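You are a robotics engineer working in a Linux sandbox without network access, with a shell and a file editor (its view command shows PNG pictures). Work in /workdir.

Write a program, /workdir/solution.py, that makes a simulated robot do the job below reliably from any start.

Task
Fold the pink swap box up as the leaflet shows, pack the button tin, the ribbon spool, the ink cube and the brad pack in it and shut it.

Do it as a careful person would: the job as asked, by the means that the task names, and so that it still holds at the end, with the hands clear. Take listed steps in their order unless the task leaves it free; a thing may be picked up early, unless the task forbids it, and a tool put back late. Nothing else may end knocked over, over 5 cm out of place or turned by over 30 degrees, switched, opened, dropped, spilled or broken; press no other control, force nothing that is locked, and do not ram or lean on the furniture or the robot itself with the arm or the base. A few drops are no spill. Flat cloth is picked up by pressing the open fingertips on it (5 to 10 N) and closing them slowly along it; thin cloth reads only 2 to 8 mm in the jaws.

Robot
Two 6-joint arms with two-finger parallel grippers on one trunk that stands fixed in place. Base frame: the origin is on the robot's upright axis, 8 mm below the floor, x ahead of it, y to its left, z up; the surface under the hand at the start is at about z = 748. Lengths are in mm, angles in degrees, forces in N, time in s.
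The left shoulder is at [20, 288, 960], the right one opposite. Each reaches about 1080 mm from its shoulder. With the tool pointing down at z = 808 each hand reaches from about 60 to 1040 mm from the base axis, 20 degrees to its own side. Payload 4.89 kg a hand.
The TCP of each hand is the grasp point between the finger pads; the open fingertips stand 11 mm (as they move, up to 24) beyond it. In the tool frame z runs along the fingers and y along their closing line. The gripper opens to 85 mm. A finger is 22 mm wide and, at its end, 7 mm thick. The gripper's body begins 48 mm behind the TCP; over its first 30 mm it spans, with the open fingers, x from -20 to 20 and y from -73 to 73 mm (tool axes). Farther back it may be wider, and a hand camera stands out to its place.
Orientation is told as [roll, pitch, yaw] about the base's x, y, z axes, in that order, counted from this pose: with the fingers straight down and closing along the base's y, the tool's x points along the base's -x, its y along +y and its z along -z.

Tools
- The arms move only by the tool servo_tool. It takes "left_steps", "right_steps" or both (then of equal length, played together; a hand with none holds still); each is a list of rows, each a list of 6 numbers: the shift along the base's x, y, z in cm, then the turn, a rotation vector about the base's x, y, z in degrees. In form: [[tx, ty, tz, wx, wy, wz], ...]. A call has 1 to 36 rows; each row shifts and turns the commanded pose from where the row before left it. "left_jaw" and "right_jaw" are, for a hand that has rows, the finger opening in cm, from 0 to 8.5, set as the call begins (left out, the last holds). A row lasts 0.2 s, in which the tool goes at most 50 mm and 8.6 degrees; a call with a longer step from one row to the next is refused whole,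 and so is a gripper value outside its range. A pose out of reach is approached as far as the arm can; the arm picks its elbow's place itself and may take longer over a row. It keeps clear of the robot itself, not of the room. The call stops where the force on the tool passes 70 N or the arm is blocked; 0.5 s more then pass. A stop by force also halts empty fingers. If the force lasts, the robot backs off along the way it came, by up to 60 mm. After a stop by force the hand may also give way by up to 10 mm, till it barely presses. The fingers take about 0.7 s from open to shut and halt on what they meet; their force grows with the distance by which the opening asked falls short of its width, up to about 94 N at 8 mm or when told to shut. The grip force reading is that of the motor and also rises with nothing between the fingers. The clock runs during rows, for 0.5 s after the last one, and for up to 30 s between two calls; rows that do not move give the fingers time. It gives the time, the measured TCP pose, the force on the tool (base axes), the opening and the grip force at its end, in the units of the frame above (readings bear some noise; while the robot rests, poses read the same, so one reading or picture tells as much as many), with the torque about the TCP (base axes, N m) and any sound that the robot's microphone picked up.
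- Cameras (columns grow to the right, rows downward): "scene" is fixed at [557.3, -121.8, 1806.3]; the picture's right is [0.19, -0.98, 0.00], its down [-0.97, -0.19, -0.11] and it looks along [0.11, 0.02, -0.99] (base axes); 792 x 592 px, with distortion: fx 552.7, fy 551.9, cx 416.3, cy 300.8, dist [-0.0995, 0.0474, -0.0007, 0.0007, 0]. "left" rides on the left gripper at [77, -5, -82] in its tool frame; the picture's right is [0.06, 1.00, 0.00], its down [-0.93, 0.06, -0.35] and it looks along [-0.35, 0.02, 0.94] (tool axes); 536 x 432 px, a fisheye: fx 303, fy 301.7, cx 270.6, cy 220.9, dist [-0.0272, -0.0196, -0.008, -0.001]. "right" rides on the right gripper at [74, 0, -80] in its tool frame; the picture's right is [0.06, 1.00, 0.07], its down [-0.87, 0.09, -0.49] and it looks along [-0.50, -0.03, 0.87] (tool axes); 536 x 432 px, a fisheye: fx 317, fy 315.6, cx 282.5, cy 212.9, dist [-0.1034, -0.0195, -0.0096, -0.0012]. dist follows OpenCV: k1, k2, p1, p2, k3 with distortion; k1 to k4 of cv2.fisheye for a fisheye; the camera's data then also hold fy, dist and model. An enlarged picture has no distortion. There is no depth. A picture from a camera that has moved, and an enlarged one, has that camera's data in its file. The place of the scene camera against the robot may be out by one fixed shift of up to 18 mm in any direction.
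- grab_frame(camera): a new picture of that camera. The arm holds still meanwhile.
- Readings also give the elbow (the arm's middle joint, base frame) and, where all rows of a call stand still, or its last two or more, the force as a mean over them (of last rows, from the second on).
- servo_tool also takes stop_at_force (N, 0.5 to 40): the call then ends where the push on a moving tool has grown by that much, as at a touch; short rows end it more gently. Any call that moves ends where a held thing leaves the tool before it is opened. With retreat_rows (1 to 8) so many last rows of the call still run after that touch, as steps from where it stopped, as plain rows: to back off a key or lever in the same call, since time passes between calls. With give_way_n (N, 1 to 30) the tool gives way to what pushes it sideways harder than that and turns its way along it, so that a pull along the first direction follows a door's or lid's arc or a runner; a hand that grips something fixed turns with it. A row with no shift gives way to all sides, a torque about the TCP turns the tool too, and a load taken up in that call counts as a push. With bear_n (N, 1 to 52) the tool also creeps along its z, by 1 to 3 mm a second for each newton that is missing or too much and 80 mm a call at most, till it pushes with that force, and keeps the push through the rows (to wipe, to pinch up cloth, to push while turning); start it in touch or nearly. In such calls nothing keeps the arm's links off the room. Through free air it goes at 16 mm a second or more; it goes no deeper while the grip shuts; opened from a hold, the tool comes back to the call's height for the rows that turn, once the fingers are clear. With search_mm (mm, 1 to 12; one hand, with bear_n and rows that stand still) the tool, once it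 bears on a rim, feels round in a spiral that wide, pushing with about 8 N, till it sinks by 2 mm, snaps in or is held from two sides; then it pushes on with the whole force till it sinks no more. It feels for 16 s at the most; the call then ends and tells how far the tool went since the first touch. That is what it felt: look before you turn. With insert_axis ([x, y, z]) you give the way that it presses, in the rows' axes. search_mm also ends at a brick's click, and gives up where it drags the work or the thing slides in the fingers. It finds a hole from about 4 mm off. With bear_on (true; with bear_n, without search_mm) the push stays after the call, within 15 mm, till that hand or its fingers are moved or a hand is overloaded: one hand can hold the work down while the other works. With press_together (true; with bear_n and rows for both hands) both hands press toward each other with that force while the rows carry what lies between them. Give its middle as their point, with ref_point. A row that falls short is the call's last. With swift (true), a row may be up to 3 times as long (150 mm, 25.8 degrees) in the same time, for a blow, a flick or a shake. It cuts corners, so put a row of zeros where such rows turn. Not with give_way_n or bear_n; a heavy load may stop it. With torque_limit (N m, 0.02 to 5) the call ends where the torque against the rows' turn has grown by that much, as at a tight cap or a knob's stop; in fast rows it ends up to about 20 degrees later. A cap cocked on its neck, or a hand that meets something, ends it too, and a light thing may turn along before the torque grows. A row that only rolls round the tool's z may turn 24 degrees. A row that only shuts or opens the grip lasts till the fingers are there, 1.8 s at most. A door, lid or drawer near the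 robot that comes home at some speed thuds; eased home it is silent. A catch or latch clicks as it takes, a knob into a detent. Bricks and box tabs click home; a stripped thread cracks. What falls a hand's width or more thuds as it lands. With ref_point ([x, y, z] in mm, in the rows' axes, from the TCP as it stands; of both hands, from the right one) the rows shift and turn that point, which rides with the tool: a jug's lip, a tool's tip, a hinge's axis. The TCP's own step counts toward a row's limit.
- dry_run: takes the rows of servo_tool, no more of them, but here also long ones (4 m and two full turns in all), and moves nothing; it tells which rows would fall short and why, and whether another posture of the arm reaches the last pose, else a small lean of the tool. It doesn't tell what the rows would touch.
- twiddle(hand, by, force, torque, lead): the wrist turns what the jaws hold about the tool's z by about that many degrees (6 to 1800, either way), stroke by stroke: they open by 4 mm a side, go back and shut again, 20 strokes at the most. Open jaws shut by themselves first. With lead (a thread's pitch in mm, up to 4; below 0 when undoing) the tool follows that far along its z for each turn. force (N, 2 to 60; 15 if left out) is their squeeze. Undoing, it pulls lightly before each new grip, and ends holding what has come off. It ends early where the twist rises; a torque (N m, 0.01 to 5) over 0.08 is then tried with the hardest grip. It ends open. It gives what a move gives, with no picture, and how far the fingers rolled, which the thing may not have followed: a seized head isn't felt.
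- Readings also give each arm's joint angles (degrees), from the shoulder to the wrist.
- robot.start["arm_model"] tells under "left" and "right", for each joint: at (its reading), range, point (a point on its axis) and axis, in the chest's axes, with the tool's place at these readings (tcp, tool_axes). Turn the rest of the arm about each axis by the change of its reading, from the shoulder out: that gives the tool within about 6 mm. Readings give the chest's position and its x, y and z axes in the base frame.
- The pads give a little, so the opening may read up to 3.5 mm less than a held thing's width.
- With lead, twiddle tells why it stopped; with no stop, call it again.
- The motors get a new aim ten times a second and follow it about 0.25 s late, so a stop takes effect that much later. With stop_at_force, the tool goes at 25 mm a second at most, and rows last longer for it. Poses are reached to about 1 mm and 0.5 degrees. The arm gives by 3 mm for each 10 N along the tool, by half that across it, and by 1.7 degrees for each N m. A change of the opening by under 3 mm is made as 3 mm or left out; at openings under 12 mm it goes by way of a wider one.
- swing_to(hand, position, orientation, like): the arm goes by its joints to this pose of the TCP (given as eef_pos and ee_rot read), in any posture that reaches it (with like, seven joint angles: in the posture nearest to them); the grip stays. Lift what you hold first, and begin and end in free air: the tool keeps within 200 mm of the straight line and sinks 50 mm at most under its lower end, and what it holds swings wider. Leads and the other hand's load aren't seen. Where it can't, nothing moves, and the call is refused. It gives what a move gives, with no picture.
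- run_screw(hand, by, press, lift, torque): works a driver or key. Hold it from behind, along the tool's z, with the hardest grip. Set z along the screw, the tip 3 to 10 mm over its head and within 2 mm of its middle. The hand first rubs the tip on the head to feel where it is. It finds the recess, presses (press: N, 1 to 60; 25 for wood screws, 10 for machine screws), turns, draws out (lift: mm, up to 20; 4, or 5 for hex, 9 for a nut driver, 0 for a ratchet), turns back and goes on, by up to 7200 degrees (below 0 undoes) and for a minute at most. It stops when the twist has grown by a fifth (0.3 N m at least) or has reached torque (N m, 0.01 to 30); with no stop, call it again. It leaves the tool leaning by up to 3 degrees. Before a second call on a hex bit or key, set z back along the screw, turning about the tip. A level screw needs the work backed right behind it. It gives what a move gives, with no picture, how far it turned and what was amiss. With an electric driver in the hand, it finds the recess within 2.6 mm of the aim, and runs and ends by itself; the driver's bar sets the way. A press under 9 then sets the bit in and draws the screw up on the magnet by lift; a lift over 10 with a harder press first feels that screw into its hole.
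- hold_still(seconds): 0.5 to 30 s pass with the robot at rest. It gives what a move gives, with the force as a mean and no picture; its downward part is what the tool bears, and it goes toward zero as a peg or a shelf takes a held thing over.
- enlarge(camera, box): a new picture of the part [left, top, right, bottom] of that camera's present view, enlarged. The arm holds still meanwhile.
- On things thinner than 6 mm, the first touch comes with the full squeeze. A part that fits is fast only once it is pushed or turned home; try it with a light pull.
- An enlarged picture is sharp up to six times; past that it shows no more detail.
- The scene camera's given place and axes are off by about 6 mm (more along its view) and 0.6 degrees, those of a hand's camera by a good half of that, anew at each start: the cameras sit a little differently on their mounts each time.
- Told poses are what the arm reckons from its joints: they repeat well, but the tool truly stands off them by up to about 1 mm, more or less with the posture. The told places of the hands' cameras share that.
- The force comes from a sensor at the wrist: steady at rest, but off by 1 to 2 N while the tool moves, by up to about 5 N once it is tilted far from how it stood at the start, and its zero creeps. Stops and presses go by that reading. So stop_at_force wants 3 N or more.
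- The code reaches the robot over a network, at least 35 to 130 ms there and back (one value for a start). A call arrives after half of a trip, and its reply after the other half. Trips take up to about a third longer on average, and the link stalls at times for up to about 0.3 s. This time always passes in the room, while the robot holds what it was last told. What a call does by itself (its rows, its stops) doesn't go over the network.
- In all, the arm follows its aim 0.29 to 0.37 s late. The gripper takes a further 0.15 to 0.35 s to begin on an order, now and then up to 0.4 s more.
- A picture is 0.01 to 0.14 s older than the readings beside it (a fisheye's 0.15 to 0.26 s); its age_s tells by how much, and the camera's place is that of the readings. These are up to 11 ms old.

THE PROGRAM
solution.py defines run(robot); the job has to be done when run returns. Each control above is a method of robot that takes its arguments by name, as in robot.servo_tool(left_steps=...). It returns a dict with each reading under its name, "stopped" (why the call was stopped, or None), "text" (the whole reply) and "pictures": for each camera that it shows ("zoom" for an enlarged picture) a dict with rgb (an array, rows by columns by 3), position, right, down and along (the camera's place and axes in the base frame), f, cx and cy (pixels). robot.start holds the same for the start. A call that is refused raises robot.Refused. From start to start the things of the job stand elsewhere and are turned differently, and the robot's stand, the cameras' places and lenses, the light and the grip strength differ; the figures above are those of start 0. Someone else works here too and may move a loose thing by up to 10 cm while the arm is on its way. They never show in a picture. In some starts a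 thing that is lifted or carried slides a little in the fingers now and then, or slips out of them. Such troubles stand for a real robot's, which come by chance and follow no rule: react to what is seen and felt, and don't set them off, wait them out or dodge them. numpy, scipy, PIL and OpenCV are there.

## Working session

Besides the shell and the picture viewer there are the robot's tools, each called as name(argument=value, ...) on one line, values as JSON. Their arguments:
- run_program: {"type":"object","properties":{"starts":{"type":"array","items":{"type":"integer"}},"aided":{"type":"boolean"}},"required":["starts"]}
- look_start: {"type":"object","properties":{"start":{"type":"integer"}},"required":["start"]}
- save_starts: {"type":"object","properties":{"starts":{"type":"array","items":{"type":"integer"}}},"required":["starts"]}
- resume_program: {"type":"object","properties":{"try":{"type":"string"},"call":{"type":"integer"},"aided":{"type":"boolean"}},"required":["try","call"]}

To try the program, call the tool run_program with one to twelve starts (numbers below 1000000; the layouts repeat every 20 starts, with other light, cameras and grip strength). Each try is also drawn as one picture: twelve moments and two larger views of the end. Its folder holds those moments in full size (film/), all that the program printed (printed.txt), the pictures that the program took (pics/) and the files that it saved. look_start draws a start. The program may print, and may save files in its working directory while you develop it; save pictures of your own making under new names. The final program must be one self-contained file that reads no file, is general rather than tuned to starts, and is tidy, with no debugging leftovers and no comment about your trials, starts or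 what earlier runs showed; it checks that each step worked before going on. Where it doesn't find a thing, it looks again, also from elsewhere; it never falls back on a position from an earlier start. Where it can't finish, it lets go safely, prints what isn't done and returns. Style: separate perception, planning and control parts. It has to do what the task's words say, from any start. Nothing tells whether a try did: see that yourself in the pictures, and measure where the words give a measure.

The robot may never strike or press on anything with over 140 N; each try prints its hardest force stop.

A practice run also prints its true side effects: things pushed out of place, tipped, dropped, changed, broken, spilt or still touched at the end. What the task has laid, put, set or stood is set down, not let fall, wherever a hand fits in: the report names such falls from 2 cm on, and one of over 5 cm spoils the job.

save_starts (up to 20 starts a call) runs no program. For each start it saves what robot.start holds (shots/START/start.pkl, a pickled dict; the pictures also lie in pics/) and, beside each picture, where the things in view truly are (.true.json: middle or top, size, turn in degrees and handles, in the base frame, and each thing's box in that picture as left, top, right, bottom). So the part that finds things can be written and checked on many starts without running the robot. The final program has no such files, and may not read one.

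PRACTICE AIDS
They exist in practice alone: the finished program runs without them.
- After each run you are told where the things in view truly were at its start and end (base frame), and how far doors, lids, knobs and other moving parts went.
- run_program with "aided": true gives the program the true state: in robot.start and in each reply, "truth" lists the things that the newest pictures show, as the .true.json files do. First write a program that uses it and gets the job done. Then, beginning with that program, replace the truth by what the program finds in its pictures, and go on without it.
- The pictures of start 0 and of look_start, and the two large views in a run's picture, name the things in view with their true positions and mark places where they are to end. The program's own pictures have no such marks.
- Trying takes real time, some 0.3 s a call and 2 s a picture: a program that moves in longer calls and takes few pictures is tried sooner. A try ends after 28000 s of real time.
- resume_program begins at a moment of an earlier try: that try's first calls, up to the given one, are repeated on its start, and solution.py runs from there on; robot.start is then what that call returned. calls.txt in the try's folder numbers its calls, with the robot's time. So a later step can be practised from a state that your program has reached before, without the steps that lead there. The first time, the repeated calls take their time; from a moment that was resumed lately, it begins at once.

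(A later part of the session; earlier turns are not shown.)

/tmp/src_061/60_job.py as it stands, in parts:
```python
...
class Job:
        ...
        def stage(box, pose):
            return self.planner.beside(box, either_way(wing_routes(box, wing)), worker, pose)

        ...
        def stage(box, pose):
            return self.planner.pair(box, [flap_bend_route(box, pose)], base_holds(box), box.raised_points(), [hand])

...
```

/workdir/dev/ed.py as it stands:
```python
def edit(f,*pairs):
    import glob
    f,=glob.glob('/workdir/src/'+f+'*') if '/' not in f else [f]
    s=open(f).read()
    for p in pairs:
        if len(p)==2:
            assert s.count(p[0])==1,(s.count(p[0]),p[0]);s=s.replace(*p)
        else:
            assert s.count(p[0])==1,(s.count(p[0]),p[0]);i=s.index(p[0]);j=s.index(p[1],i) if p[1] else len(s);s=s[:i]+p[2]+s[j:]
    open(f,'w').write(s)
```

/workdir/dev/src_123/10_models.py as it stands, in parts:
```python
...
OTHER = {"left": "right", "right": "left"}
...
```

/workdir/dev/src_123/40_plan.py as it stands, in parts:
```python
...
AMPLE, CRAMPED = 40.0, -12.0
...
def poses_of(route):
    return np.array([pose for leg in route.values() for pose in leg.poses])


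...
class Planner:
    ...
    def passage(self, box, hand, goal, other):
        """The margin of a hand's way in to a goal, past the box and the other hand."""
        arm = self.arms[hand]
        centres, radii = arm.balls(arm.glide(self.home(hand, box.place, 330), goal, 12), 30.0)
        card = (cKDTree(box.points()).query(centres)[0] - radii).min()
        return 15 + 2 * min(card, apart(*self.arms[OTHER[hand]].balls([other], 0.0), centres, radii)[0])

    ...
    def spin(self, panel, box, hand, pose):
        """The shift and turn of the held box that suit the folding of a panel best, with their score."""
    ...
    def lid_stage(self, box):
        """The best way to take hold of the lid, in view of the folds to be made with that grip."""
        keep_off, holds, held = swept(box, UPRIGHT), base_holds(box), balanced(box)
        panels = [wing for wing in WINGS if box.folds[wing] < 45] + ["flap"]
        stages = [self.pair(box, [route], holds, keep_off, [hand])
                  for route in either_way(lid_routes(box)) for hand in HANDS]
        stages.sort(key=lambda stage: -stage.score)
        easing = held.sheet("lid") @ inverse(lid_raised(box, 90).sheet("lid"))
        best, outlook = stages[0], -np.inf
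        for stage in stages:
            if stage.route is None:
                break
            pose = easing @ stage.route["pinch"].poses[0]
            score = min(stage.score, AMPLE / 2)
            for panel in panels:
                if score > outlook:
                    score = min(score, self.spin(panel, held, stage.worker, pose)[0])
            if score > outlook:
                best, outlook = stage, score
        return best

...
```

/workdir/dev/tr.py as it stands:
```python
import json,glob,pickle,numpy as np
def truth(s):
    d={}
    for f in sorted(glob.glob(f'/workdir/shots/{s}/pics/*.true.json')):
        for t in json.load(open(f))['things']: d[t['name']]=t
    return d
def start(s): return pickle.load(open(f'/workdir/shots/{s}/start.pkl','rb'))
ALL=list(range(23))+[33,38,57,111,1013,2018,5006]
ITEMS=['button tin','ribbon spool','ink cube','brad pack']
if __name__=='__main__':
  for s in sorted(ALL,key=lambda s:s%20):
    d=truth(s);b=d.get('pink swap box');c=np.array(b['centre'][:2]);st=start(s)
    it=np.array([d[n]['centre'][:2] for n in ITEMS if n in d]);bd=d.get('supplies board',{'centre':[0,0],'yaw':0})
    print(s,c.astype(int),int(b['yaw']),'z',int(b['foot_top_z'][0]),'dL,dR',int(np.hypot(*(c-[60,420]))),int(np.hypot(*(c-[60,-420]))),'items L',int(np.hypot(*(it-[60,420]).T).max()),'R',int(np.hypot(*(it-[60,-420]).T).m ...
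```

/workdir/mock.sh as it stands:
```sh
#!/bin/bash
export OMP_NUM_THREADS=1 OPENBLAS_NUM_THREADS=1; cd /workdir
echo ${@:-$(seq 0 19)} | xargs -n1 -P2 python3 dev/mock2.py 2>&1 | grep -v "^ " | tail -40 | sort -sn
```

```bash
cd /workdir && grep -n "def comfort" -A8 solution.py; grep -n "def passage" -A22 solution.py; grep -n "def wing_stage" -A22 solution.py; grep -n "def wing_routes" -A42 solution.py; grep -n "def poses_of" -A6 solution.py; grep -n "^AMPLE" solution.py; cat dev/t_18b.py
```

```text
1342:def comfort(*margins):
1343-    """One score from several margins: mainly the worst, which is below 0 if the plan fails."""
1344-    margins = np.array(np.broadcast_arrays(*margins), float)
1345-    shortfall = np.maximum(2 * AMPLE - margins, 0).mean(axis=0)
1346-    return np.minimum(margins.min(axis=0), AMPLE) - 0.05 * shortfall
1347-
1348-
1349-def stagger(arms, tracks):
1350-    """The clearance between two moving arms, and by how many rows the right should lag for it."""
1473:    def passage(self, box, hand, goal, other):
1474-        """The margin of a hand's way in to a goal, past the box and the other hand."""
1475-        arm = self.arms[hand]
1476-        centres, radii = arm.balls(arm.glide(self.home(hand, box.place, 330), goal, 12), 30.0)
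1477-        card = (cKDTree(box.points()).query(centres)[0] - radii).min()
1478-        return 15 + 2 * min(card, apart(*self.arms[OTHER[hand]].balls([other], 0.0), centres, radii)[0])
1479-
1480-    def pinned_stage(self, box, routes, passing):
1481-        """The best way to run one of routes(box) on the pinned box while it passes through some folds."""
1482-        return self.pair(box, either_way(routes(box)), base_holds(box), swept(box, *passing))
1483-
1484-    def lock_stage(self, box):
1485-        routes, holds = either_way(front_lock_routes(box)), base_holds(box, SIDEWAYS)
1486-        keep_off = swept(box, *(dict(zip(FRONT, (90, 90, fold))) for fold in (0, 45)))
1487-        return self.pair(box, routes, holds, keep_off, sequel=tab_press)
1488-
1489-    def wing_stage(self, wing, box, hand, pose):
1490-        return self.beside(box, either_way(wing_routes(box, wing)), OTHER[hand], pose)
1491-
1492-    def flap_stage(self, box, hand, pose):
1493-        return self.pair(box, list(flap_routes(box, pose)), base_holds(box), box.raised_points(), [hand])
1494-
1495-    def shut_stage(self, box):
1489:    def wing_stage(self, wing, box, hand, pose):
1490-        return self.beside(box, either_way(wing_routes(box, wing)), OTHER[hand], pose)
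1491-
1492-    def flap_stage(self, box, hand, pose):
1493-        return self.pair(box, list(flap_routes(box, pose)), base_holds(box), box.raised_points(), [hand])
1494-
1495-    def shut_stage(self, box):
1496-        return self.pair(box, either_way(shut_routes(box)), wall_holds(box), np.zeros((0, 3)))
1497-
1498-    def margins(self, panel, box, hand, pose):
1499-        """The margins for folding a wing or the flap while a hand at this pose holds the lid.
1500-
1501-        The box stays as it stands for the flap, so it must suit the packing and the shutting too.
1502-        """
1503-        if panel in WINGS:
1504-            stage = self.wing_stage(panel, box, hand, pose)
1505-            yield stage.score
1506-            yield self.passage(box, OTHER[hand], stage.route["near"].poses[0], pose)
1507-        else:
1508-            rest = lid_raised(box, 40).folded({"flap": 66.0})
1509-            yield self.card_room(rest)
1510-            stage = self.flap_stage(box, hand, pose)
1511-            yield stage.score
1130:def wing_routes(box, name):
1131-    """Sweep a wing of the upright lid round, near its top, where that pries least at the lid's pinch."""
1132-    hinge, bend = above(box.hinge(name), 28), 169
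1133-    for lean in (55, 65, 75):
1134-        facing = bearing_of(hinge) @ tilt(lean) @ ACROSS
1135-        start, *first = sweep(hinge, facing, 34, [-40, *steps(8, 72, 13)])
1136-        back = sweep(hinge, facing, 34, steps(bend - 20, 70, 25))
1137-        yield {"near": Leg([behind(start, 90), start], 0.0),
1138-               "break": Leg(first, 0.0),
1139-               "bend": Leg(sweep(hinge, facing, 34, steps(84, bend, 13)), 0.0),
1140-               "leave": Leg(back + [behind(back[-1], 110)], 0.0, dwell=0.5)}
1141-
1142-
1143-def twisted(pose, pinch, wing, twist):
1144-    """A pose turned along with a lid that twists in its pinch under the push on a wing."""
1145-    return pinch @ turn(Z, np.sign(PANELS[wing].hinge[0]) * twist) @ inverse(pinch) @ pose
1146-
1147-
1148-def flap_routes(box, pose):
1149-    """Slide the pinch up from the lid to the flap and break the flap's crease by swinging the lid back."""
1150-    names, bent, eased = ("back wall", "lid", "flap"), (19, 4, 120), (74, 6, 60)
1151-
1152-    def swing(first, last):
1153-        return [box.folded(dict(zip(names, folds))).sheet("flap") @ inverse(box.sheet("flap"))
1154-                for folds in np.linspace(first, last, 14)]
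1155-
1156-    there = swing([box.folds[name] for name in names], bent)
1157-    back = swing(bent, eased)[1::2] + swing(eased, (38, 14, 66))[4::3]
1158-    for lean in (0, 20, -20):
1159-        pinch = above(pose, 33) @ shift(z=fingertip(0)) @ turn(Y, lean) @ shift(z=-fingertip(0))
1160-        yield {"loosen": Leg([pose] * 2, 12.0),
1161-               "slide": Leg([pinch], 12.0, 12.0),
1162-               "pinch": Leg([pinch] * 3, 0.0),
1163-               "bend": Leg([move @ pinch for move in there], 0.0, dwell=4.0),
1164-               "back": Leg([move @ pinch for move in back], 0.0),
1165-               "open": Leg([back[-1] @ pinch] * 2, 60.0),
1166-               "leave": Leg([behind(back[-1] @ pinch, 80)], 60.0)}
1167-
1168-
1169-def tuck_folds(box):
1170-    """The lid's folds while its flap is led in; a lid that is ajar is taken about where it stands."""
1171-    return steps(np.clip(box.swing - 93, TUCK[0], TUCK[1] - 3), TUCK[1], 2.0)
1172-
1317:def poses_of(route):
1318-    return np.array([pose for leg in route.values() for pose in leg.poses])
1319-
1320-
1321-def swept(box, *passing):
1322-    """Points of the card above the table, as it stands and as it passes through some folds."""
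1323-    return np.vstack([box.folded(folds).raised_points() for folds in ({}, *passing)])
1291:AMPLE, CRAMPED = 40.0, -12.0
exec(open('/workdir/dev/off.py').read())
job=state('096_start118/state_239',18);pl=job.planner
box=lid_upright(Box(694,97,job.box.place[2],152).folded(job.box.folds),55)
pose=shift(635,-10,932);pose[:3,:3]=Rotation.from_euler('xyz',[0,0,-28.2],degrees=True).as_matrix();pose=pose@DOWN
for p,yaws in ((pose,range(-195,136,15)),(pose@turn(Z,180),range(-135,181,15))):
  print('roll',pl.arms['right'].solve(p)[0][5].round(),pl.spin('left wing',box,'right',p))
  for yaw in yaws:
    leg=spin_leg(box,p,yaw,np.zeros(3));reach,space,_,_=pl.judge('right',{'s':leg},box.place[2])
    if reach<=0: continue
    b=box.moved(0,0,yaw);st=pl.wing_stage('left wing',b,'right',leg.poses[-1])
    if st.score>-40: print('  ',yaw,'reach %.0f space %.0f stage %.0f in %.0f out %.0f'%(reach,space,st.score,*[pl.passage(b,'left',q,leg.poses[-1]) for q in poses_of(st.route)[[0,-1]]]))
```

```bash
cd /workdir && ls src && grep -n "def fold_lid" -A130 solution.py | head -220
```

```text
00_head.py
10_models.py
20_see.py
21_seebox.py
22_seethings.py
30_routes.py
40_plan.py
50_rig.py
55_eyes.py
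60_job.py
```

```bash
cd /workdir && cat src/60_job.py
```

```text
# ======================================================================================
# The job
# ======================================================================================

WORK_AREA = 650.0, 0.0, 745.0
TRIES = 6
STANDOFFS = 190.0, 250.0, 310.0
WING_SPRING = 3.5
ANY_FOLD = range(0, 126, 2)
FRONT_AT_REST = {"front wall": 50.0, "wall top": 38.0}
SPRUNG = {"front wall": range(0, 64, 4), "wall top": range(0, 60, 4)}
LID_SCAN = {"back wall": range(0, 94, 3), "lid": range(-2, 100, 3)}


class Bench:
    """What is known of the things on the table, kept up to date by looking."""

    def __init__(self, rig, planner):
        self.rig, self.planner, self.eyes = rig, planner, Eyes(rig)
        self.box, self.settled = Box(*WORK_AREA, 0.0), {"inner wall"}
        self.leaflet, self.items, self.standoff = None, {}, STANDOFFS[0]

    @property
    def table(self):
        return self.box.place[2]

    def go(self, goals):
        self.rig.travel(goals, dict.fromkeys(goals, OPEN))

    def park(self, aside=210.0):
        self.go({hand: self.planner.park(hand, self.table, aside) for hand in HANDS})

    def pictures(self, points, margin=45.0, hands=HANDS, back=190.0, height=295.0):
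        """Views of some points from the scene camera and from the hands' lookouts."""
        self.go({hand: self.planner.home(hand, self.box.place, back, height) for hand in hands})
        around = (points[::5, None] + circle(margin)).reshape(-1, 3)
        return [self.eyes.grab(camera, around) for camera in ("scene", *hands)]

    def align(self, box, views, doubt):
        """Fit the flat box and the cameras' mounts; doubt is how far off the table's height may be."""
        self.eyes.learn_colours(box, views)
        return BoxFit(box, views, height=doubt, mounts=self.eyes.mounts).run((20, 14, 8, 5, 3, 3))

    def find_blank(self, doubt, views=()):
        """Search the table for the flat box; new pictures are taken with the arms out of the way."""
        for aside in (320.0, 210.0, ASIDE):
            if not views:
                self.park(aside)
                views = [self.eyes.grab(camera) for camera in self.eyes.mounts]
            self.eyes.mounts.update({camera: np.zeros(6) for camera in self.eyes.mounts})
            scene = [view for view in views if view.camera == "scene"]
            box = self.align(search_box(self.box, scene, 450, range(0, 360, 4)), views, doubt)
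            if agreement(box, views) > SURE:
                self.box = box
                return
            views = ()
        raise Trouble("the flat box is not to be seen")

    def calibrate(self, doubt, *yaws):
        """Learn how the cameras sit, from views of the blank; one hand also looks down at each yaw."""
        for _ in range(3):
            hand, views = self.planner.nearest(self.box.place), self.pictures(self.box.points())
            for yaw in yaws:
                self.go({hand: self.planner.overhead(hand, self.box.place, yaw),
                         OTHER[hand]: self.planner.home(OTHER[hand], self.box.place, 330)})
                views.append(self.eyes.grab(hand))
            box = self.align(self.box, views, doubt)
            if min(agreement(box, [view]) for view in views) > SURE:
                self.box = box
                return
            self.find_blank(doubt)
        raise Trouble("the cameras do not agree on where the box is")

    def look(self, *scans, hands=HANDS, back=None):
        """Measure the box anew, from farther off if the first pictures do not show it."""
        extremes = [{name: angles[end] for ranges in scans for name, angles in ranges.items()}
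                    for end in (0, -1)]
        points = np.vstack([self.box.folded(folds).points() for folds in ({}, *extremes)])
        for farther, margin in ((0, 45.0), (90, 150.0), (200, 200.0)):
            views = self.pictures(points, margin, hands, (back or self.standoff) + farther, 295 + farther / 3)
            found = track_box(self.box, views, scans, self.settled)
            if found:
                self.box = found
                return views
        raise Blocked("the box is not to be seen")

    def glance(self, hands):
        """A last look from where the hands are; gives the small correction that it calls for."""
        views, before = [self.eyes.grab(hand) for hand in hands], self.box.pose
        bent = [name for name, fold in self.box.folds.items() if abs(fold) > 10 and name not in self.settled]
        found = BoxFit(self.box, views, bent).run((5, 3))
        if agreement(found, views) < 0.35 or np.abs(found.place - self.box.place).max() > 5:
            raise Blocked("the box is no longer where it was")
        self.box.place = found.place
        return found.pose @ inverse(before)

    def spot(self, name, view, centre, half):
        """Look for a supply about a place, and note where it is."""
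        level = CARD if self.in_box(centre) else BOARD
        item = find_item(view, name, np.array([*centre[:2], self.table + level]), half)
        if item:
            self.items[name] = item
        return item

    def in_box(self, place):
        return bool(on_panel("base", carry(inverse(self.box.pose), place[:3])))

    def packed(self, name):
        return np.linalg.norm(self.items[name].place - slot(self.box, name)[:3, 3]) < 15

    def haunts(self, name):
        """Where to look for a supply: from where it was to the box, else by the others, else anywhere."""
        if name in self.items:
            last, box = self.items[name].place, self.box.place[:3]
            return (last, 190), ((last + box) / 2, np.linalg.norm(last - box) / 2 + 200)
        if self.items:
            return [(item.place, 190) for item in self.items.values()]
        return [] if SUPPLIES[name].round else [(self.box.place, 600)]

    def survey(self, *names):
        """Find the leaflet and these supplies, from various sides if need be; gives the scene view."""
        for aside in (210.0, ASIDE, 320.0):
            self.park(aside)
            scene = self.eyes.grab("scene")
            if self.leaflet is None:
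                self.leaflet = find_leaflet(scene, self.box)
            for view in itertools.chain([scene], map(self.eyes.grab, HANDS)):
                names = [name for name in names
                         if not any(self.spot(name, view, *haunt) for haunt in self.haunts(name))]
                if self.leaflet is not None and not names:
                    return scene
        raise Trouble("the leaflet or one of the supplies is not to be seen")


class Job:
    def __init__(self, robot):
        self.rig = Rig(robot)
        self.planner = Planner(self.rig.arms)
        self.bench = Bench(self.rig, self.planner)
        self.sides, self.unsure = SIDES, []

    @property
    def box(self):
        return self.bench.box

    def expect(self, folds):
        self.bench.box = self.box.folded({name: folds[name] for name in folds.keys() - self.bench.settled})

    def steps(self):
        """Each step with its name; a step is given its count of earlier tries and tells if it is done."""
        yield "find the box", self.get_ready
        yield "raise one side", functools.partial(self.raise_side, 0)
        yield "raise the other side", functools.partial(self.raise_side, 1)
        for ear in EARS:
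            yield f"fold in the {ear}", functools.partial(self.fold_ear, ear)
        for side in SIDES:
            yield f"square the {side}", functools.partial(self.square_side, side)
        yield "raise the front wall", self.raise_front
        yield "lock the front wall over the ears", self.lock_front
        yield "raise the back wall", self.raise_back
        yield "fold the lid's wings and flap", self.shape_lid
        for name in SUPPLIES:
            yield f"pack the {name}", functools.partial(self.pack, name)
        yield "shut the box", self.shut

    def attempt(self, step):
        """Try a step till it is done; each try is looked at from elsewhere, in case one view misleads."""
        reason = "it did not come out right"
        for tries, standoff in zip(range(TRIES), itertools.cycle(STANDOFFS)):
            self.bench.standoff = standoff
            try:
                if step(tries):
                    return
            except Blocked as hitch:
                reason = str(hitch)
                self.rig.withdraw(self.bench.table)
                self.bench.look(*self.unsure)
        raise Trouble(reason)

    # ---- moves that several steps share

    def feel_table(self):
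        """Press a fingertip on the middle of the base; tells how high the table under it lies."""
        hand, spot = self.planner.nearest(self.box.place), carry(self.box.pose, CARD * Z)
        pose = self.planner.overhead(hand, spot, 0, fingertip(0))
        self.rig.travel({hand: above(pose, HOVER), OTHER[hand]: self.planner.home(OTHER[hand], spot, 330)},
                        {hand: 0.0})
        self.rig.press(hand, pose, 16.0)
        height = self.rig.pose(hand)[2, 3] - fingertip(0) - CARD
        self.rig.move({hand: [above(pose, 5), above(pose, HOVER)]})
        return height

    def make_room(self, edge, *choices):
        """Slide the box, if need be, to where a panel's edge lies free and some routes are in reach."""
        self.slide(self.planner.roomier(self.box, [edge], choices))

    def slide(self, move):
        """Shift the box by a raised side; tells whether that was done."""
        routes = either_way(slide_routes(self.box, move))
        if not (move.any() and routes):
            return False
        homes = {hand: self.planner.home(hand, self.box.place, 330) for hand in HANDS}
        score, hand, route, _ = max((self.planner.beside(self.box, routes, hand, homes[OTHER[hand]])
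                                     for hand in HANDS), key=lambda stage: stage.score)
        if score > 0:
            self.bench.go({**homes, hand: route["near"].poses[0]})
            self.rig.follow(hand, corrected(route, self.bench.glance(HANDS)))
            self.bench.box = self.box.moved(*move[:2])
            self.bench.look()
        return score > 0

    def take_places(self, plan):
        """Bring the hands to the stage that plan(box) gives: one to its route, the other over its hold."""
        stage = plan(self.box)
        if stage.score < 0 and self.slide(self.planner.relief(self.box, plan, stage.score)):
            stage = plan(self.box)
        if stage.score < CRAMPED:
            raise Blocked("the arms have no room for it")
        worker, holder, first = stage.worker, OTHER[stage.worker], next(iter(stage.route.values()))
        self.rig.travel({worker: first.poses[0], holder: hover(stage.hold)},
                        {worker: first.gap, holder: 0.0})
        correction = self.bench.glance(HANDS)
        return stage._replace(route=corrected(stage.route, correction), hold=correction @ stage.hold)

    def pin(self, stage, force=34.0):
        self.rig.press(OTHER[stage.worker], stage.hold, force)

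    def release(self, stage):
        self.rig.move({OTHER[stage.worker]: [above(stage.hold, 8), hover(stage.hold)]})

    def work(self, routes, *passing):
        """Run one of routes(box) on the pinned box, which is braced against any push on its edge."""
        stage = self.take_places(lambda box: self.planner.pinned_stage(box, routes, passing))
        self.pin(stage)
        if "slide" in stage.route:
            push, _ = difference(stage.route["land"].poses[0], stage.route["slide"].poses[0])
            self.rig.brace(OTHER[stage.worker], 36.0 * Z + 5.0 * unit(push))
        self.rig.follow(stage.worker, stage.route)
        self.release(stage)

    def check(self, folds):
        self.expect(folds)
        self.bench.look(*self.unsure)
        return self.box.folds

    # ---- the steps

    def get_ready(self, tries):
        self.bench.find_blank(10.0, [] if tries else list(self.bench.eyes.first.values()))
        self.bench.calibrate(10.0)
        self.box.place[2] = self.feel_table()
        self.bench.calibrate(0.3, -85, 85)
        scene = self.bench.survey(*reversed(SUPPLIES))
        self.bench.look()
        outlines = self.bench.leaflet, find_board(scene, self.box, self.bench.items.values())
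        self.planner.furnish(self.box, *outlines, find_table(scene, self.box, outlines))
        self.sides = sorted(SIDES, key=self.handiness, reverse=True)
        return True

    def handiness(self, side):
        """How easily a side can be raised with the box where it is."""
        stage = self.planner.pinned_stage(self.box, lambda box: side_routes(box, side), [{side: 160}])
        move = self.planner.roomier(self.box, [side], [side_routes(self.box, side)])
        return min(stage.score, 20) - np.linalg.norm(move) / 15

    def raise_side(self, index, tries):
        side = self.sides[index]
        ears = family([side])[1:]
        self.unsure = [{side: ANY_FOLD}] + [{ear: range(-60, 40, 2)} for ear in ears]
        harder = (170, 10.0) if self.box.folds[side] > 60 else ()
        self.make_room(side, side_routes(self.box, side))
        self.work(lambda box: side_routes(box, side, *harder), {side: 90}, {side: 160})
        return self.check({side: 93.0, **dict.fromkeys(ears, -40.0)})[side] > 88

    def fold_ear(self, ear, tries):
        self.unsure = [{ear: ANY_FOLD}]
        bend = 157 + 5 * (self.box.folds[ear] > 60)
        self.work(lambda box: ear_routes(box, ear, bend), *({ear: fold} for fold in (90, 120, bend)))
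        return self.check({ear: 89.0, PANELS[ear].parent: 85.0})[ear] > 85 - tries

    def square_side(self, side, tries):
        self.unsure = []
        if self.box.folds[side] < 89:
            self.work(lambda box: side_routes(box, side, 99, 3.0))
            self.check({side: 90.0})
        return self.box.folds[side] > 86.5

    def raise_front(self, tries):
        self.unsure = [SPRUNG]
        raised = self.box.folded(FRONT_AT_REST)
        self.make_room("inner wall", front_raise_routes(self.box), front_lock_routes(raised))
        self.work(front_raise_routes, {"front wall": 90}, {"front wall": 90, "wall top": 80})
        return self.check(FRONT_AT_REST)["front wall"] > 35

    def lock_front(self, tries):
        if not self.bench.settled and self.box.folds["front wall"] < 65:
            self.bench.look({**SPRUNG, "inner wall": range(0, 72, 8)})
        stage = self.take_places(self.planner.lock_stage)
        self.pin(stage, 23.0)
        self.bench.settled.clear()
        self.unsure = [dict(zip(FRONT, (range(38, 96, 4), range(30, 96, 12), range(0, 100, 8))))]
        worker, helper = stage.worker, OTHER[stage.worker]
        self.rig.follow(worker, stage.route, "near", "roll", "turn")
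        try:
            self.seat_tabs(stage)
        finally:
            self.rig.move({helper: [above(self.rig.aims[helper], 15), hover(self.rig.aims[helper])]})
            self.rig.follow(worker, stage.route, "open", "leave")
        locked = dict.fromkeys(FRONT, 90.0)
        wall, clicked = self.check(locked)["front wall"], "click" in self.rig.heard
        if not (wall > 78 if clicked else wall > 84 and tries > 1):
            return False
        self.expect({**locked, **dict.fromkeys(SIDES + EARS[::2], 90.0)})
        self.bench.settled.update(TRAY)
        return True

    def seat_tabs(self, stage):
        """One hand squeezes the doubled wall flat, and eases its grip once the other bears on the top."""
        worker, helper, press = stage.worker, OTHER[stage.worker], tab_press(self.box, stage.hold)
        self.rig.relax(helper, 5.0)
        for _ in range(3):
            self.rig.follow(worker, stage.route, "clasp")
            with contextlib.suppress(Blocked):
                self.rig.follow(worker, stage.route, "rock")
            if self.rig.gap(worker) < 4 * CARD:
                break
        else:
            raise Blocked("the tabs wedge on the base")
        self.rig.move({helper: [above(stage.hold, 75), above(press, 20)]})
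        for force in (35.0, 41.0, 47.0):
            self.rig.follow(worker, stage.route, "squeeze")
            self.rig.press(helper, press, force)
            self.rig.follow(worker, stage.route, "ease")
            if "click" in self.rig.heard:
                return self.rig.jaws(worker, 16.0, 3)
            self.rig.move({helper: [above(press, 10)]})

    def raise_back(self, tries):
        """An ear that stands out over the wall would hold it down, so it is folded in again first."""
        for ear in EARS[1::2]:
            if self.box.folds[ear] < 85:
                self.fold_ear(ear, tries)
        self.unsure = [{"back wall": range(0, 64, 2), "lid": range(-4, 50, 2)}]
        self.make_room("flap", back_routes(self.box))
        self.work(back_routes, {"back wall": 85, "lid": 15})
        self.check(LID_AT_REST)
        return self.box.reach("flap")[1] > 60

    def spin(self, hand, panel):
        pose = self.rig.aims[hand]
        score, move, yaw = self.planner.spin(panel, self.box, hand, pose)
        if score < 2 * CRAMPED:
            raise Blocked(f"the arms have no room to fold the {panel}")
        self.rig.follow(hand, {"spin": spin_leg(self.box, pose, yaw, move)})
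        self.bench.box = self.box.moved(*move[:2], yaw)

    def shape_lid(self, tries):
        """One hand holds the lid upright and turns the box so that the other can get at each wing."""
        self.unsure = [LID_SCAN] + [{name: ANY_FOLD} for name in (*WINGS, "flap")]
        if self.box.folds["flap"] < 40:
            self.expect({wing: 0.0 for wing in WINGS if self.box.folds[wing] < 80})
            hand = self.take_lid()
            try:
                self.look_past(hand)
                for wing in WINGS:
                    self.fold_wing(hand, wing)
            except Blocked:
                self.rig.withdraw(self.bench.table, [OTHER[hand]])
                for poses, gap in lid_release(self.box, self.rig.aims[hand]):
                    self.rig.strive(hand, poses, gap)
                raise
            self.fold_flap(hand)
        folds = self.check({**LID_AT_REST, "flap": 66.0})
        return min(folds[name] for name in (*WINGS, "flap")) >= 40

    def take_lid(self):
        """Pinch the upright lid, and pull the back wall square with it so that its crease is set.

        The wall is then let back to where its springs balance, with its foot just off the table.
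        """
        stage = self.take_places(self.planner.lid_stage)
        hand, held, eased = stage.worker, lid_raised(self.box, 90), balanced(self.box)
        self.pin(stage)
        self.rig.follow(hand, stage.route)
        if self.rig.gap(hand) < 1.0:
            raise Blocked("the fingers missed the lid")
        top = self.rig.tow(hand, wall_arc(held, self.rig.aims[hand], 90), 5.0)
        self.rig.wait(4.0)
        back = wall_arc(lid_upright(held, 90), above(top, 3), eased.folds["back wall"])
        self.rig.move({hand: back}, stride=8.0)
        self.release(stage)
        self.bench.box = eased
        return hand

    def look_past(self, hand, *scans):
        """Look with the free hand; the lid stands upright in the other, which tells how the back wall leans.

        From one side it can only be told roughly how far a wing is folded.
        """
        about = {name: round(self.box.folds[name]) for name in UPRIGHT}
        nearby = {name: range(fold - 21, fold + 22, 3) for name, fold in about.items()}
        self.bench.look(nearby, *scans, hands=[OTHER[hand]], back=330)
        out = carry(inverse(self.box.hinge("back wall")), self.rig.pose(hand)[:3, 3])[0]
        wall = np.degrees(np.arccos(np.clip(out / PANELS["back wall"].length, 0, 0.95)))
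        self.bench.box = lid_upright(self.box, wall)
        self.expect({wing: 90.0 * (self.box.folds[wing] > 72) for wing in WINGS})

    def fold_wing(self, hand, wing):
        """The robot itself may hide the wing, so it counts as folded only if its spring was felt too."""
        for _ in range(3):
            if self.box.folds[wing]:
                break
            self.spin(hand, wing)
            stage = self.planner.wing_stage(wing, self.box, hand, self.rig.aims[hand])
            if self.sweep_wing(OTHER[hand], wing, stage.route) > WING_SPRING / 2:
                self.expect({wing: 91.0})
                self.look_past(hand, {wing: ANY_FOLD})
            else:
                self.look_past(hand)
        if not self.box.folds[wing]:
            raise Blocked(f"the {wing} does not stay folded")

    def sweep_wing(self, hand, wing, route):
        """Run a wing's route; gives the force with which the bent wing pushed back.

        A far twist of the lid tips the box, so the pinch is then loosened for a moment to let it stand flat.
        """
        self.rig.travel({hand: route["near"].poses[0]}, {hand: 0.0})
        try:
            self.rig.follow(hand, route, "near")
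            twist = self.bend_wing(hand, wing, route)
            self.rig.wait(5.0)
            loaded = self.rig.force(hand)
            self.rig.follow(hand, route, "leave")
        except Blocked:
            self.rig.retrace(hand, route["near"].poses + route["break"].poses + route["bend"].poses)
            raise
        spring = np.linalg.norm(loaded - self.rig.force(hand))
        if twist > 15:
            self.rig.jaws(OTHER[hand], 12.0, 3)
            self.rig.jaws(OTHER[hand], 0.0, 3)
        return spring

    def bend_wing(self, hand, wing, route):
        """Go along as the lid twists away, as told by how far it pries the pinch open; gives that twist."""
        pinch, shut, twist = self.rig.aims[OTHER[hand]], self.rig.gap(OTHER[hand]), 0.0
        for pose in route["break"].poses:
            self.rig.move({hand: [twisted(pose, pinch, wing, twist)]}, stop_at_force=12.0)
            twist = min(atan2(self.rig.gap(OTHER[hand]) - shut, 2 * HALF_WIDTH), 24.0)
        rest = [twisted(pose, pinch, wing, twist * max(0.8 - k / 4, 0))
                for k, pose in enumerate(route["bend"].poses)]
        self.rig.move({hand: rest}, stop_at_force=16.0)
        return twist

    def fold_flap(self, hand):
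        self.spin(hand, "flap")
        self.look_past(hand)
        stage = self.planner.flap_stage(self.box, hand, self.rig.aims[hand])
        self.rig.travel({OTHER[hand]: hover(stage.hold)}, {OTHER[hand]: 0.0})
        self.pin(stage)
        self.rig.follow(hand, stage.route)
        self.release(stage)

    def pack(self, name, tries):
        self.unsure = []
        self.planner.admit_to_board()
        if tries:
            self.bench.survey(name)
            if self.bench.packed(name):
                return True
        hand, route = self.hover_over(name, trust_survey=tries > 1)
        start, take = route["take"].poses
        self.rig.move({hand: [route["near"].poses[-1], start, start]}, {hand: route["take"].gap})
        if self.rig.lower(hand, take, 6.0):
            raise Blocked(f"the fingers met something on their way down to the {name}")
        self.rig.grip(hand, SUPPLIES[name].width)
        try:
            self.rig.move({hand: route["carry"].poses})
            self.bench.glance(HANDS)
        except Blocked:
            self.rig.retrace(hand, route["carry"].poses)
            self.rig.set_down(hand, take)
            raise
        self.rig.set_down(hand, *route["put"].poses)
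        self.rig.follow(hand, route, "leave")
        self.bench.spot(name, self.bench.eyes.grab(hand), slot(self.box, name)[:3, 3], 40)
        return self.bench.packed(name)

    def peer(self, hand, pose, item):
        self.rig.move({hand: [pose] * 2})
        return self.bench.spot(item.name, self.bench.eyes.grab(hand), item.place, 140)

    def hover_over(self, name, trust_survey):
        """Bring a hand over a supply and look again, till it is seen to lie still.

        Where the hand's camera cannot make it out, the place that was just surveyed may have to do.
        """
        for _ in range(4):
            item = self.bench.items[name]
            others = [other for other in self.bench.items.values() if other is not item]
            score, hand, route, _ = self.planner.fetch(self.box, item, others)
            if score < -25:
                raise Blocked(f"no hand can get at the {name}")
            self.bench.go({hand: route["near"].poses[0],
                           OTHER[hand]: self.planner.park(OTHER[hand], self.bench.table, ASIDE)})
            high, low = route["near"].poses
            seen = self.peer(hand, low, item) or self.peer(hand, high, item) or trust_survey and item
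            if not seen:
                raise Blocked(f"the {name} is no longer where it was")
            period = 90 if SUPPLIES[name].width == SUPPLIES[name].length else 180
            twist = (seen.yaw - item.yaw + period / 2) % period - period / 2
            if np.linalg.norm(seen.place - item.place) < 10 and abs(twist) < 12:
                correction = shift(*seen.place) @ turn(Z, twist) @ shift(*-item.place)
                route["carry"].poses[0] = correction @ route["carry"].poses[0]
                return hand, {**route, **corrected({"take": route["take"]}, correction)}
        raise Blocked(f"the {name} does not lie still")

    def shut(self, tries):
        self.unsure = [LID_SCAN]
        self.bench.settled.update((*WINGS, "flap"))
        self.bench.look()
        self.tuck_lid_in()
        self.rig.wait(3.0)
        self.expect({"back wall": 88.0, "lid": 94.0})
        views = self.bench.look(LID_SCAN)
        folds = self.box.folds
        if folds["back wall"] > 75 and folds["lid"] > 65:
            folds["back wall"] = 88.0
            folds["lid"] = lid_fold(self.box, views)
        return self.box.swing > SHUT

    def tuck_lid_in(self):
        """One hand brings the lid over; the other first backs the box, then leads the flap in."""
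        stage = self.take_places(self.planner.shut_stage)
        lid, tuck = stage.route, tuck_route(self.box, stage.hold)
        worker, helper = stage.worker, OTHER[stage.worker]
        self.rig.move({helper: [above(stage.hold, height) for height in (8, 2, -3.5)]})
        self.rig.follow(worker, lid, *itertools.takewhile(lambda name: name != "enter", lid))
        self.rig.follow(helper, tuck, "off")
        if self.box.swing < TUCKED:
            self.rig.follow(helper, tuck, "bend")
            self.rig.play({worker: lid["enter"].poses, helper: tuck["enter"].poses}, stop_at_force=25.0)
            self.rig.follow(helper, tuck, "away")
        self.rig.follow(worker, lid, "down")
        self.rig.follow(helper, tuck, "press")
        self.rig.follow(worker, lid, "leave")
        self.rig.follow(helper, tuck, "leave")


def run(robot):
    """Do the steps in their order; whatever stops them, let go and tell what is left undone."""
    job = Job(robot)
    steps_left = list(job.steps())
    try:
        while steps_left:
            job.attempt(steps_left[0][1])
            steps_left.pop(0)
        print("The box is folded, packed and shut.")
    except Exception as trouble:
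        job.rig.withdraw(job.bench.table)
        print(f"Stopped: {trouble}. Not done: " + "; ".join(name for name, _ in steps_left) + ".")
```

```bash
cd /workdir && sed -n 1285,1480p solution.py; cat dev/mock2.py; cat dev/off.py
```

```text
# ======================================================================================
# Planning: which hand does what, and in which posture
# ======================================================================================

Stage = namedtuple("Stage", "score worker route hold")
NO_STAGE = Stage(-np.inf, None, None, None)
AMPLE, CRAMPED = 40.0, -12.0
HOVER = 100.0
ASIDE = 440.0
SIDEWAYS = -45, 0, 45, 135, 180, 225
MAST, MAST_RADIUS = (-90.0, 0.0), 35.0
DECK_EDGE = 165.0, 802.0


def flipped(route):
    return {name: leg._replace(poses=[pose @ turn(Z, 180) for pose in leg.poses])
            for name, leg in route.items()}


def corrected(route, correction):
    return {name: leg._replace(poses=[correction @ pose for pose in leg.poses])
            for name, leg in route.items()}


def either_way(routes):
    return [variant for route in routes for variant in (route, flipped(route))]


def hover(hold):
    return behind(above(hold, 15), HOVER)


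def poses_of(route):
    return np.array([pose for leg in route.values() for pose in leg.poses])


def swept(box, *passing):
    """Points of the card above the table, as it stands and as it passes through some folds."""
    return np.vstack([box.folded(folds).raised_points() for folds in ({}, *passing)])


def apart(centres, radii, others, other_radii):
    """For each set of balls (sets x balls x 3), its distance from the other balls."""
    gaps = np.full(len(centres), np.inf)
    for radius in np.unique(other_radii):
        tree = cKDTree(others[..., other_radii == radius, :].reshape(-1, 3))
        near = tree.query(centres, distance_upper_bound=radius + radii.max() + 2 * AMPLE)[0]
        gaps = np.minimum(gaps, (near - radii - radius).reshape(len(centres), -1).min(axis=1))
    return gaps


def off_body(points):
    """How far points keep from the deck that carries the arms and from the mast between them."""
    deck = np.linalg.norm(np.maximum(points[..., ::2] - DECK_EDGE, 0), axis=-1)
    return np.minimum(deck, np.linalg.norm(points[..., :2] - MAST, axis=-1) - MAST_RADIUS)


def comfort(*margins):
    """One score from several margins: mainly the worst, which is below 0 if the plan fails."""
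    margins = np.array(np.broadcast_arrays(*margins), float)
    shortfall = np.maximum(2 * AMPLE - margins, 0).mean(axis=0)
    return np.minimum(margins.min(axis=0), AMPLE) - 0.05 * shortfall


def stagger(arms, tracks):
    """The clearance between two moving arms, and by how many rows the right should lag for it."""
    (left, radii), (right, _) = (arms[hand].balls(tracks[hand], 60.0) for hand in HANDS)
    gaps = np.array([apart(right, radii, balls, radii) for balls in left])
    rows = np.arange(-len(right), len(left) + len(right))

    def clearance(lag):
        passing = gaps[np.clip(rows, 0, len(left) - 1), np.clip(rows - lag, 0, len(right) - 1)]
        return min(passing.min(), 30) - abs(lag) / 10

    return max((clearance(lag), lag) for lag in range(-len(right), len(left) + 1))


class Planner:
    def __init__(self, arms):
        self.arms = arms
        self.leaflet = self.obstacles = self.outlines = self.ground = self.aisle = None

    def furnish(self, box, leaflet, board, ground):
        """Take note of the leaflet, which leans back from its foot, the loaded board and the table.

        There may be a wall beside the table, so the arms should not swing out much beyond these.
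        """
        foot, rim = (at_height(along_outline(outline, 12.0), box.place[2]) for outline in (leaflet, board))
        slope = Z + 0.45 * unit(foot.mean(axis=0) * (1, 1, 0))
        self.leaflet = np.vstack([foot + height * slope for height in range(0, 300, 12)])
        self.obstacles = cKDTree(np.vstack([self.leaflet, rim + 15 * Z]))
        self.outlines = [(leaflet, 35.0), (board, 0.0)]
        self.ground = ground
        self.aisle = min(ground[:, 1].min() - 130, -590), max(ground[:, 1].max() + 130, 590)

    def admit_to_board(self):
        self.obstacles = cKDTree(self.leaflet)

    def park(self, hand, table, aside=210.0):
        """A pose near the trunk, out of the scene camera's way."""
        return shift(400, aside * self.arms[hand].mirror[1], table + 310) @ tilt(15, 180) @ DOWN

    def home(self, hand, place, back=190.0, height=295.0):
        """A pose above everything on the table from which the hand's camera looks at a place."""
        arm = self.arms[hand]
        way = arm.shoulder[:2] - place[:2]
        stand = shift(max(back, np.linalg.norm(way) - 780), -50 * arm.mirror[1], height)
        poses = (shift(*place[:3]) @ turn(Z, atan2(way[1], way[0]) - aside * arm.mirror[1]) @ stand
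                 for aside in range(0, 181, 5))
        pose = next(pose for pose in poses if np.linalg.norm(pose[:2, 3] - arm.shoulder[:2]) > 330)
        if abs(pose[1, 3]) > 470 and back > 200:
            return self.home(hand, place, back - 20, height)
        return pose @ tilt(15) @ turn(Z, 180) @ DOWN

    def nearest(self, place):
        return min(HANDS, key=lambda hand: np.linalg.norm(self.arms[hand].shoulder - place[:3]))

    def overhead(self, hand, place, yaw, height=230.0):
        """An upright pose over a place; at yaw 0 the camera is on the shoulder's side."""
        way = place[:2] - self.arms[hand].shoulder[:2]
        return shift(*place[:3]) @ shift(z=height) @ turn(Z, atan2(way[1], way[0]) + yaw) @ DOWN

    def room(self, centres, radii, table):
        """How far each set of balls keeps from the obstacles, the aisle's sides, the table and the body."""
        things = self.obstacles.query(centres, distance_upper_bound=200)[0] - radii
        sides = np.minimum(centres[..., 1] - self.aisle[0], self.aisle[1] - centres[..., 1]) - radii
        height = (centres[..., 2] - radii - table)[..., FINGER_BALLS:]
        margins = 2 * things, AMPLE + sides / 2, 4 * height, 2 * (off_body(centres) - radii)
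        return np.min([margin.reshape(len(centres), -1).min(axis=1) for margin in margins], axis=0)

    def judge(self, hand, route, table):
        """A route's margins to the arm's limits and to the room, and the balls that it sweeps."""
        arm, poses = self.arms[hand], poses_of(route)
        parts = [arm.balls(leg.poses, leg.gap) for leg in route.values()]
        centres, radii = np.vstack([centres for centres, _ in parts]), parts[0][1]
        return 2 * arm.ease(poses), self.room(centres[None], radii, table)[0], centres, radii

    def pair(self, box, routes, holds, keep_off, workers=HANDS, sequel=None):
        """The best way for one hand to run one of the routes while the other takes one of the holds.

        sequel(box, hold) gives a pose that the holding hand must be able to take next.
        """
        best = NO_STAGE
        later = [[sequel(box, hold) for hold in holds]] if sequel else []
        paths = np.stack([hover(holds), (hover(holds) + holds) / 2, holds, *later], axis=1)
        card = cKDTree(keep_off)
        for worker in workers:
            arm = self.arms[OTHER[worker]]
            centres, radii = arm.balls(paths, 0.0)
            ease, room = 2 * arm.ease(paths), self.room(centres, radii, box.place[2])
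            to_card = card.query(centres[:, :3, :HAND_BALLS], distance_upper_bound=90)[0]
            free = 3 * (to_card - radii[:HAND_BALLS]).min(axis=(1, 2))
            usable = np.argsort(-comfort(ease, room, free))[:400]
            for route in routes:
                reach, space, track, sizes = self.judge(worker, route, box.place[2])
                if min(reach, space) < best.score:
                    continue
                gaps = apart(centres[usable, 2:], radii, track, sizes)
                gaps = np.minimum(gaps, apart(centres[usable, :2], radii, track[[0, 1, -1]], sizes))
                scores = comfort(reach, space, ease[usable], room[usable], free[usable], gaps)
                scores -= 20 * (1 + holds[usable, 2, 2])
                if scores.max() > best.score + 2:
                    stage = Stage(scores.max(), worker, route, holds[usable[scores.argmax()]])
                    stage = stage._replace(score=min(stage.score, 10 + self.crossing(box, stage)))
                    best = max(best, stage, key=lambda option: option.score)
        return best

    def crossing(self, box, stage):
        """The clearance between the arms on their ways from their lookouts to a stage and back."""
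        clearances = []
        for pose in poses_of(stage.route)[[0, -1]]:
            goals = {stage.worker: pose, OTHER[stage.worker]: hover(stage.hold)}
            tracks = {hand: [self.home(hand, box.place)] for hand in HANDS}
            for hand, track in tracks.items():
                track += self.arms[hand].glide(track[0], goals[hand], 7)
            clearances.append(stagger(self.arms, tracks)[0])
        return min(clearances)

    def beside(self, box, routes, worker, other):
        """The best of the routes for one hand while the other stands at a given pose."""
        centres, radii = self.arms[OTHER[worker]].balls([other], 0.0)
        stages = []
        for route in routes:
            reach, space, track, sizes = self.judge(worker, route, box.place[2])
            score = comfort(reach, space, apart(centres, radii, track, sizes)[0])
            stages.append(Stage(score, worker, route, None))
        return max(stages, key=lambda stage: stage.score)

    def passage(self, box, hand, goal, other):
        """The margin of a hand's way in to a goal, past the box and the other hand."""
        arm = self.arms[hand]
        centres, radii = arm.balls(arm.glide(self.home(hand, box.place, 330), goal, 12), 30.0)
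        card = (cKDTree(box.points()).query(centres)[0] - radii).min()
        return 15 + 2 * min(card, apart(*self.arms[OTHER[hand]].balls([other], 0.0), centres, radii)[0])

    def pinned_stage(self, box, routes, passing):
exec(open('/workdir/dev/off.py').read())
_sw=Job.sweep_wing;Job.sweep_wing=lambda *a:_sw(*a)+4
class Mock:
    class Refused(Exception): pass
    def __init__(s,n):
        s.start=tr.start(n);s.r=dict(s.start,text='',stopped=None);s.rig=Rig(s);s.calls=0;s.log={};s.pics=0;s.sw=[]
    def bad(s,k,v,lim):
        if v<lim and os.environ.get('V'):
            import traceback;print('  ',k,round(v),[f.name for f in traceback.extract_stack()][2:-3],[(s.rig.aims[h][:3,3]-s.job.box.place[:3]).round() for h in HANDS],s.job.box.place.round())
        if v<lim: s.log[k]=min(s.log.get(k,99),round(v))
    def servo_tool(s,swift=False,**a):
        k=3 if swift else 1;P={h:[s.rig.aims[h]] for h in HANDS};s.calls+=1
        for h in HANDS:
            rows=a.get(h+'_steps')
            if not rows: continue
            assert len(rows)<=36;n=len(rows);P[h]=[]
            for r in rows:
                assert np.linalg.norm(r[:3])<=5*k and np.linalg.norm(r[3:])<=8.6*k,r
                for _ in range(k):
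                    p=turn(r[3:],1/k)@s.rig.aims[h];p[:3,3]=s.rig.aims[h][:3,3]+np.array(r[:3])*10/k;s.rig.aims[h]=p;P[h].append(p)
            s.bad('ease',float(s.rig.arms[h].ease(P[h])),-2)
            s.r[h+'_eef_pos']=p[:3,3];s.r[h+'_ee_rot']=Rotation.from_matrix((p@DOWN)[:3,:3]).as_euler('xyz',degrees=True)
            if h+'_jaw' in a: assert 0<=a[h+'_jaw']<=8.5;s.r[h+'_opening']=a[h+'_jaw']*10
        (c,r),(d,q)=B=[s.rig.arms[h].balls(P[h],s.r[h+'_opening']) for h in HANDS]
        s.bad('arms'+'T'*swift,(np.linalg.norm(c[:,:,None]-d[:,None],axis=-1)-r[:,None]-q).min(),5)
        for h,(c,r) in zip(HANDS,B):
            s.sw.append((s.stepname,h,swift,c.astype('f4'),r,s.job.box.place.copy(),dict(s.job.box.folds)))
            if s.job.planner.obstacles: s.bad('obst',(s.job.planner.obstacles.query(c)[0]-r).min(),3)
            if swift and len(P[h])>1: s.bad('cardT',(cKDTree(s.job.box.points()).query(c)[0]-r).min(),8)
        s.r['t']+=n*.2+.7;return dict(s.r)
    def hold_still(s,seconds): s.r['t']+=seconds;return dict(s.r)
def go(n):
    m=Mock(n);job=m.job=Job(m);b=job.bench;T=tr.truth(n);b.find_blank(10.0,list(b.eyes.first.values()));first=b.eyes.first['scene'];out=[]
    def grab(*a): m.pics+=1;return first
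    b.eyes.grab=grab;G=globals();G['track_box']=lambda box,*a:box;b.glance=lambda h:np.eye(4)
    def survey(*a):
        b.park();b.leaflet=find_leaflet(first,b.box)
        for k in SUPPLIES: b.items[k]=Item(k,np.array([*T[k]['centre'][:2],b.table+6]),T[k]['yaw'])
        return first
    def cal(*a):
        h=job.planner.nearest(b.box.place);b.look()
        for y in (-85,85): b.go({h:job.planner.overhead(h,b.box.place,y),OTHER[h]:job.planner.home(OTHER[h],b.box.place,330)})
    b.survey=survey;b.calibrate=cal
    def spot(k,v,c,half): b.items[k]=b.items[k]._replace(place=np.array([*c[:2],b.table+6]));return b.items[k]
    b.spot=spot;R=job.rig;R.heard='click';R.feel=lambda *a:np.zeros(3);R.holding=lambda h:True;R.grip=lambda h,w:R.jaws(h,w,3);R.gap=lambda h:max(2.9,m.r[h+'_opening'])
    R.press=lambda h,p,d:R.move({h:[p]});R.tow=lambda h,w,f:(R.move({h:w}),w[-1])[1]
    for nm in ('take_places','make_room','spin'):
        def w(f,nm):
            def g(*a):
                y=job.box.place.copy();r=f(*a);d=job.box.place-y
                if nm!='make_room' or d.any(): out.append('%s%.0f'%(r.worker[0],r.score) if nm=='take_places' else 'D%s'%(d[:3]@job.box.pose[:3,:2]).round().astype(int) if nm=='make_room' else 'S%.0f:%.0f'%(d[3],m.sp))
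                return r
            return g
        setattr(job,nm,w(getattr(job,nm),nm))
    fs=job.planner.spin
    def spin(*a): r=fs(*a);m.sp=r[0];return r
    job.planner.spin=spin
    f=job.planner.fetch
    def fetch(*a): r=f(*a);out.append('F%s%.0f'%((r.worker or '-')[0],r.score));return r
    job.planner.fetch=fetch;t=time.time()
    for i,(name,step) in enumerate(job.steps()):
        m.stepname=name
        try: step(0)
        except Blocked as e: out.append('BLOCKED(%s %s)'%(name,e));break
        if m.log: out.append('!%d%s'%(i,m.log));m.log={}
    pickle.dump(dict(sw=m.sw,ground=job.planner.ground,outlines=job.planner.outlines),open('/tmp/sw%d.pkl'%n,'wb'))
    print(n,' '.join(out).replace("'",''),'| t=%.0f calls=%d pics=%d cpu=%.0f'%(m.r['t'],m.calls,m.pics,time.time()-t),flush=True)
for n in sys.argv[1:]: go(int(n))
import sys,glob,os;sys.path.insert(0,'/workdir/dev')
for f in sorted(glob.glob('/workdir/src/*.py'))+['/workdir/dev/aid.py']: exec(compile(open(f).read(),f,'exec'))
import tr
class Fake:
    def __init__(s,st): s.start=st
def start_views(n):
    st=tr.start(n);rig=Rig(Fake(st));m={c:np.zeros(6) for c in st['pictures']}
    return [View(c,p,rig.balls(),m) for c,p in st['pictures'].items()],true_box(list(tr.truth(n).values())),rig
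def tile(ims,cols,name='/workdir/dev/m.png'):
    ims=[np.clip(i,0,255).astype('uint8') for i in ims];ims=[np.dstack([i]*3) if i.ndim==2 else i for i in ims];ims+=[0*ims[0]]*(-len(ims)%cols)
    cv2.imwrite(name,np.vstack([np.hstack(ims[i:i+cols]) for i in range(0,len(ims),cols)])[...,::-1])
def load(f):
    d=pickle.load(open(f,'rb'));vs=[]
    for v in d['views']:
        w=View(v['camera'],dict(v['picture'],rgb=cv2.imdecode(v['picture']['rgb'],1)),v['balls'],d['mounts']);w.tell_pink(*(v['pink'] if v['pink'].ndim==2 else (v['pink'],v['pink']-PINKWARD/12)));vs.append(w)
    d['views']=vs;return d
def state(f,n):
    S=pickle.load(open('/workdir/runs/'+f+'.pkl','rb'));job=Job(Fake(tr.start(n)));b=job.bench
    b.box=Box(*S['place']).folded(S['folds']);b.leaflet=S['leaflet'];b.items={i[0]:Item(*i) for i in S['items']};b.board=S['outlines'][-1][0]
    job.planner.furnish(b.box,b.leaflet,b.board,S['ground']);return job
```

```bash
cd /workdir && nproc && python3 - <<'E'
exec(open('dev/ed.py').read())
edit('40',('''            yield self.passage(box, OTHER[hand], stage.route["near"].poses[0], pose)
''','''            for end in poses_of(stage.route)[[0, -1]]:
                yield self.passage(box, OTHER[hand], end, pose)
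'''),('''            score = min(stage.score, AMPLE / 2)
            for panel in panels:
                if score > outlook:
                    score = min(score, self.spin(panel, held, stage.worker, pose)[0])
            if score > outlook:
                best, outlook = stage, score
''','''            scores = [stage.score]
            for panel in panels:
                if prospect(scores) > outlook:
                    scores.append(self.spin(panel, held, stage.worker, pose)[0])
            if prospect(scores) > outlook:
                best, outlook = stage, prospect(scores)
'''),('''def stagger(arms, tracks):
''','''def prospect(scores):
    """One score for stages that follow each other: the worst, less a little for each that is tight."""
    shortfalls = np.maximum(AMPLE / 2 - np.array(scores), 0)
    return AMPLE / 2 - shortfalls.max() - 0.2 * shortfalls.sum()


def stagger(arms, tracks):
'''))
E
diff -r src dev/src_123; (time ./mock.sh) > /tmp/mock_new.txt 2>&1; cat /tmp/mock_new.txt
```

```text
2
diff -r src/40_plan.py dev/src_123/40_plan.py
65,70d64
< def prospect(scores):
<     """One score for stages that follow each other: the worst, less a little for each that is tight."""
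<     shortfalls = np.maximum(AMPLE / 2 - np.array(scores), 0)
<     return AMPLE / 2 - shortfalls.max() - 0.2 * shortfalls.sum()
< 
< 
228,229c222
<             for end in poses_of(stage.route)[[0, -1]]:
<                 yield self.passage(box, OTHER[hand], end, pose)
---
>             yield self.passage(box, OTHER[hand], stage.route["near"].poses[0], pose)
267c260
<             scores = [stage.score]
---
>             score = min(stage.score, AMPLE / 2)
269,272c262,265
<                 if prospect(scores) > outlook:
<                     scores.append(self.spin(panel, held, stage.worker, pose)[0])
<             if prospect(scores) > outlook:
<                 best, outlook = stage, prospect(scores)
---
>                 if score > outlook:
>                     score = min(score, self.spin(panel, held, stage.worker, pose)[0])
>             if score > outlook:
>                 best, outlook = stage, score
Still running in the background as job /tmp/bash_jobs.1000/afb44e113ab8 (pid 32275).
```

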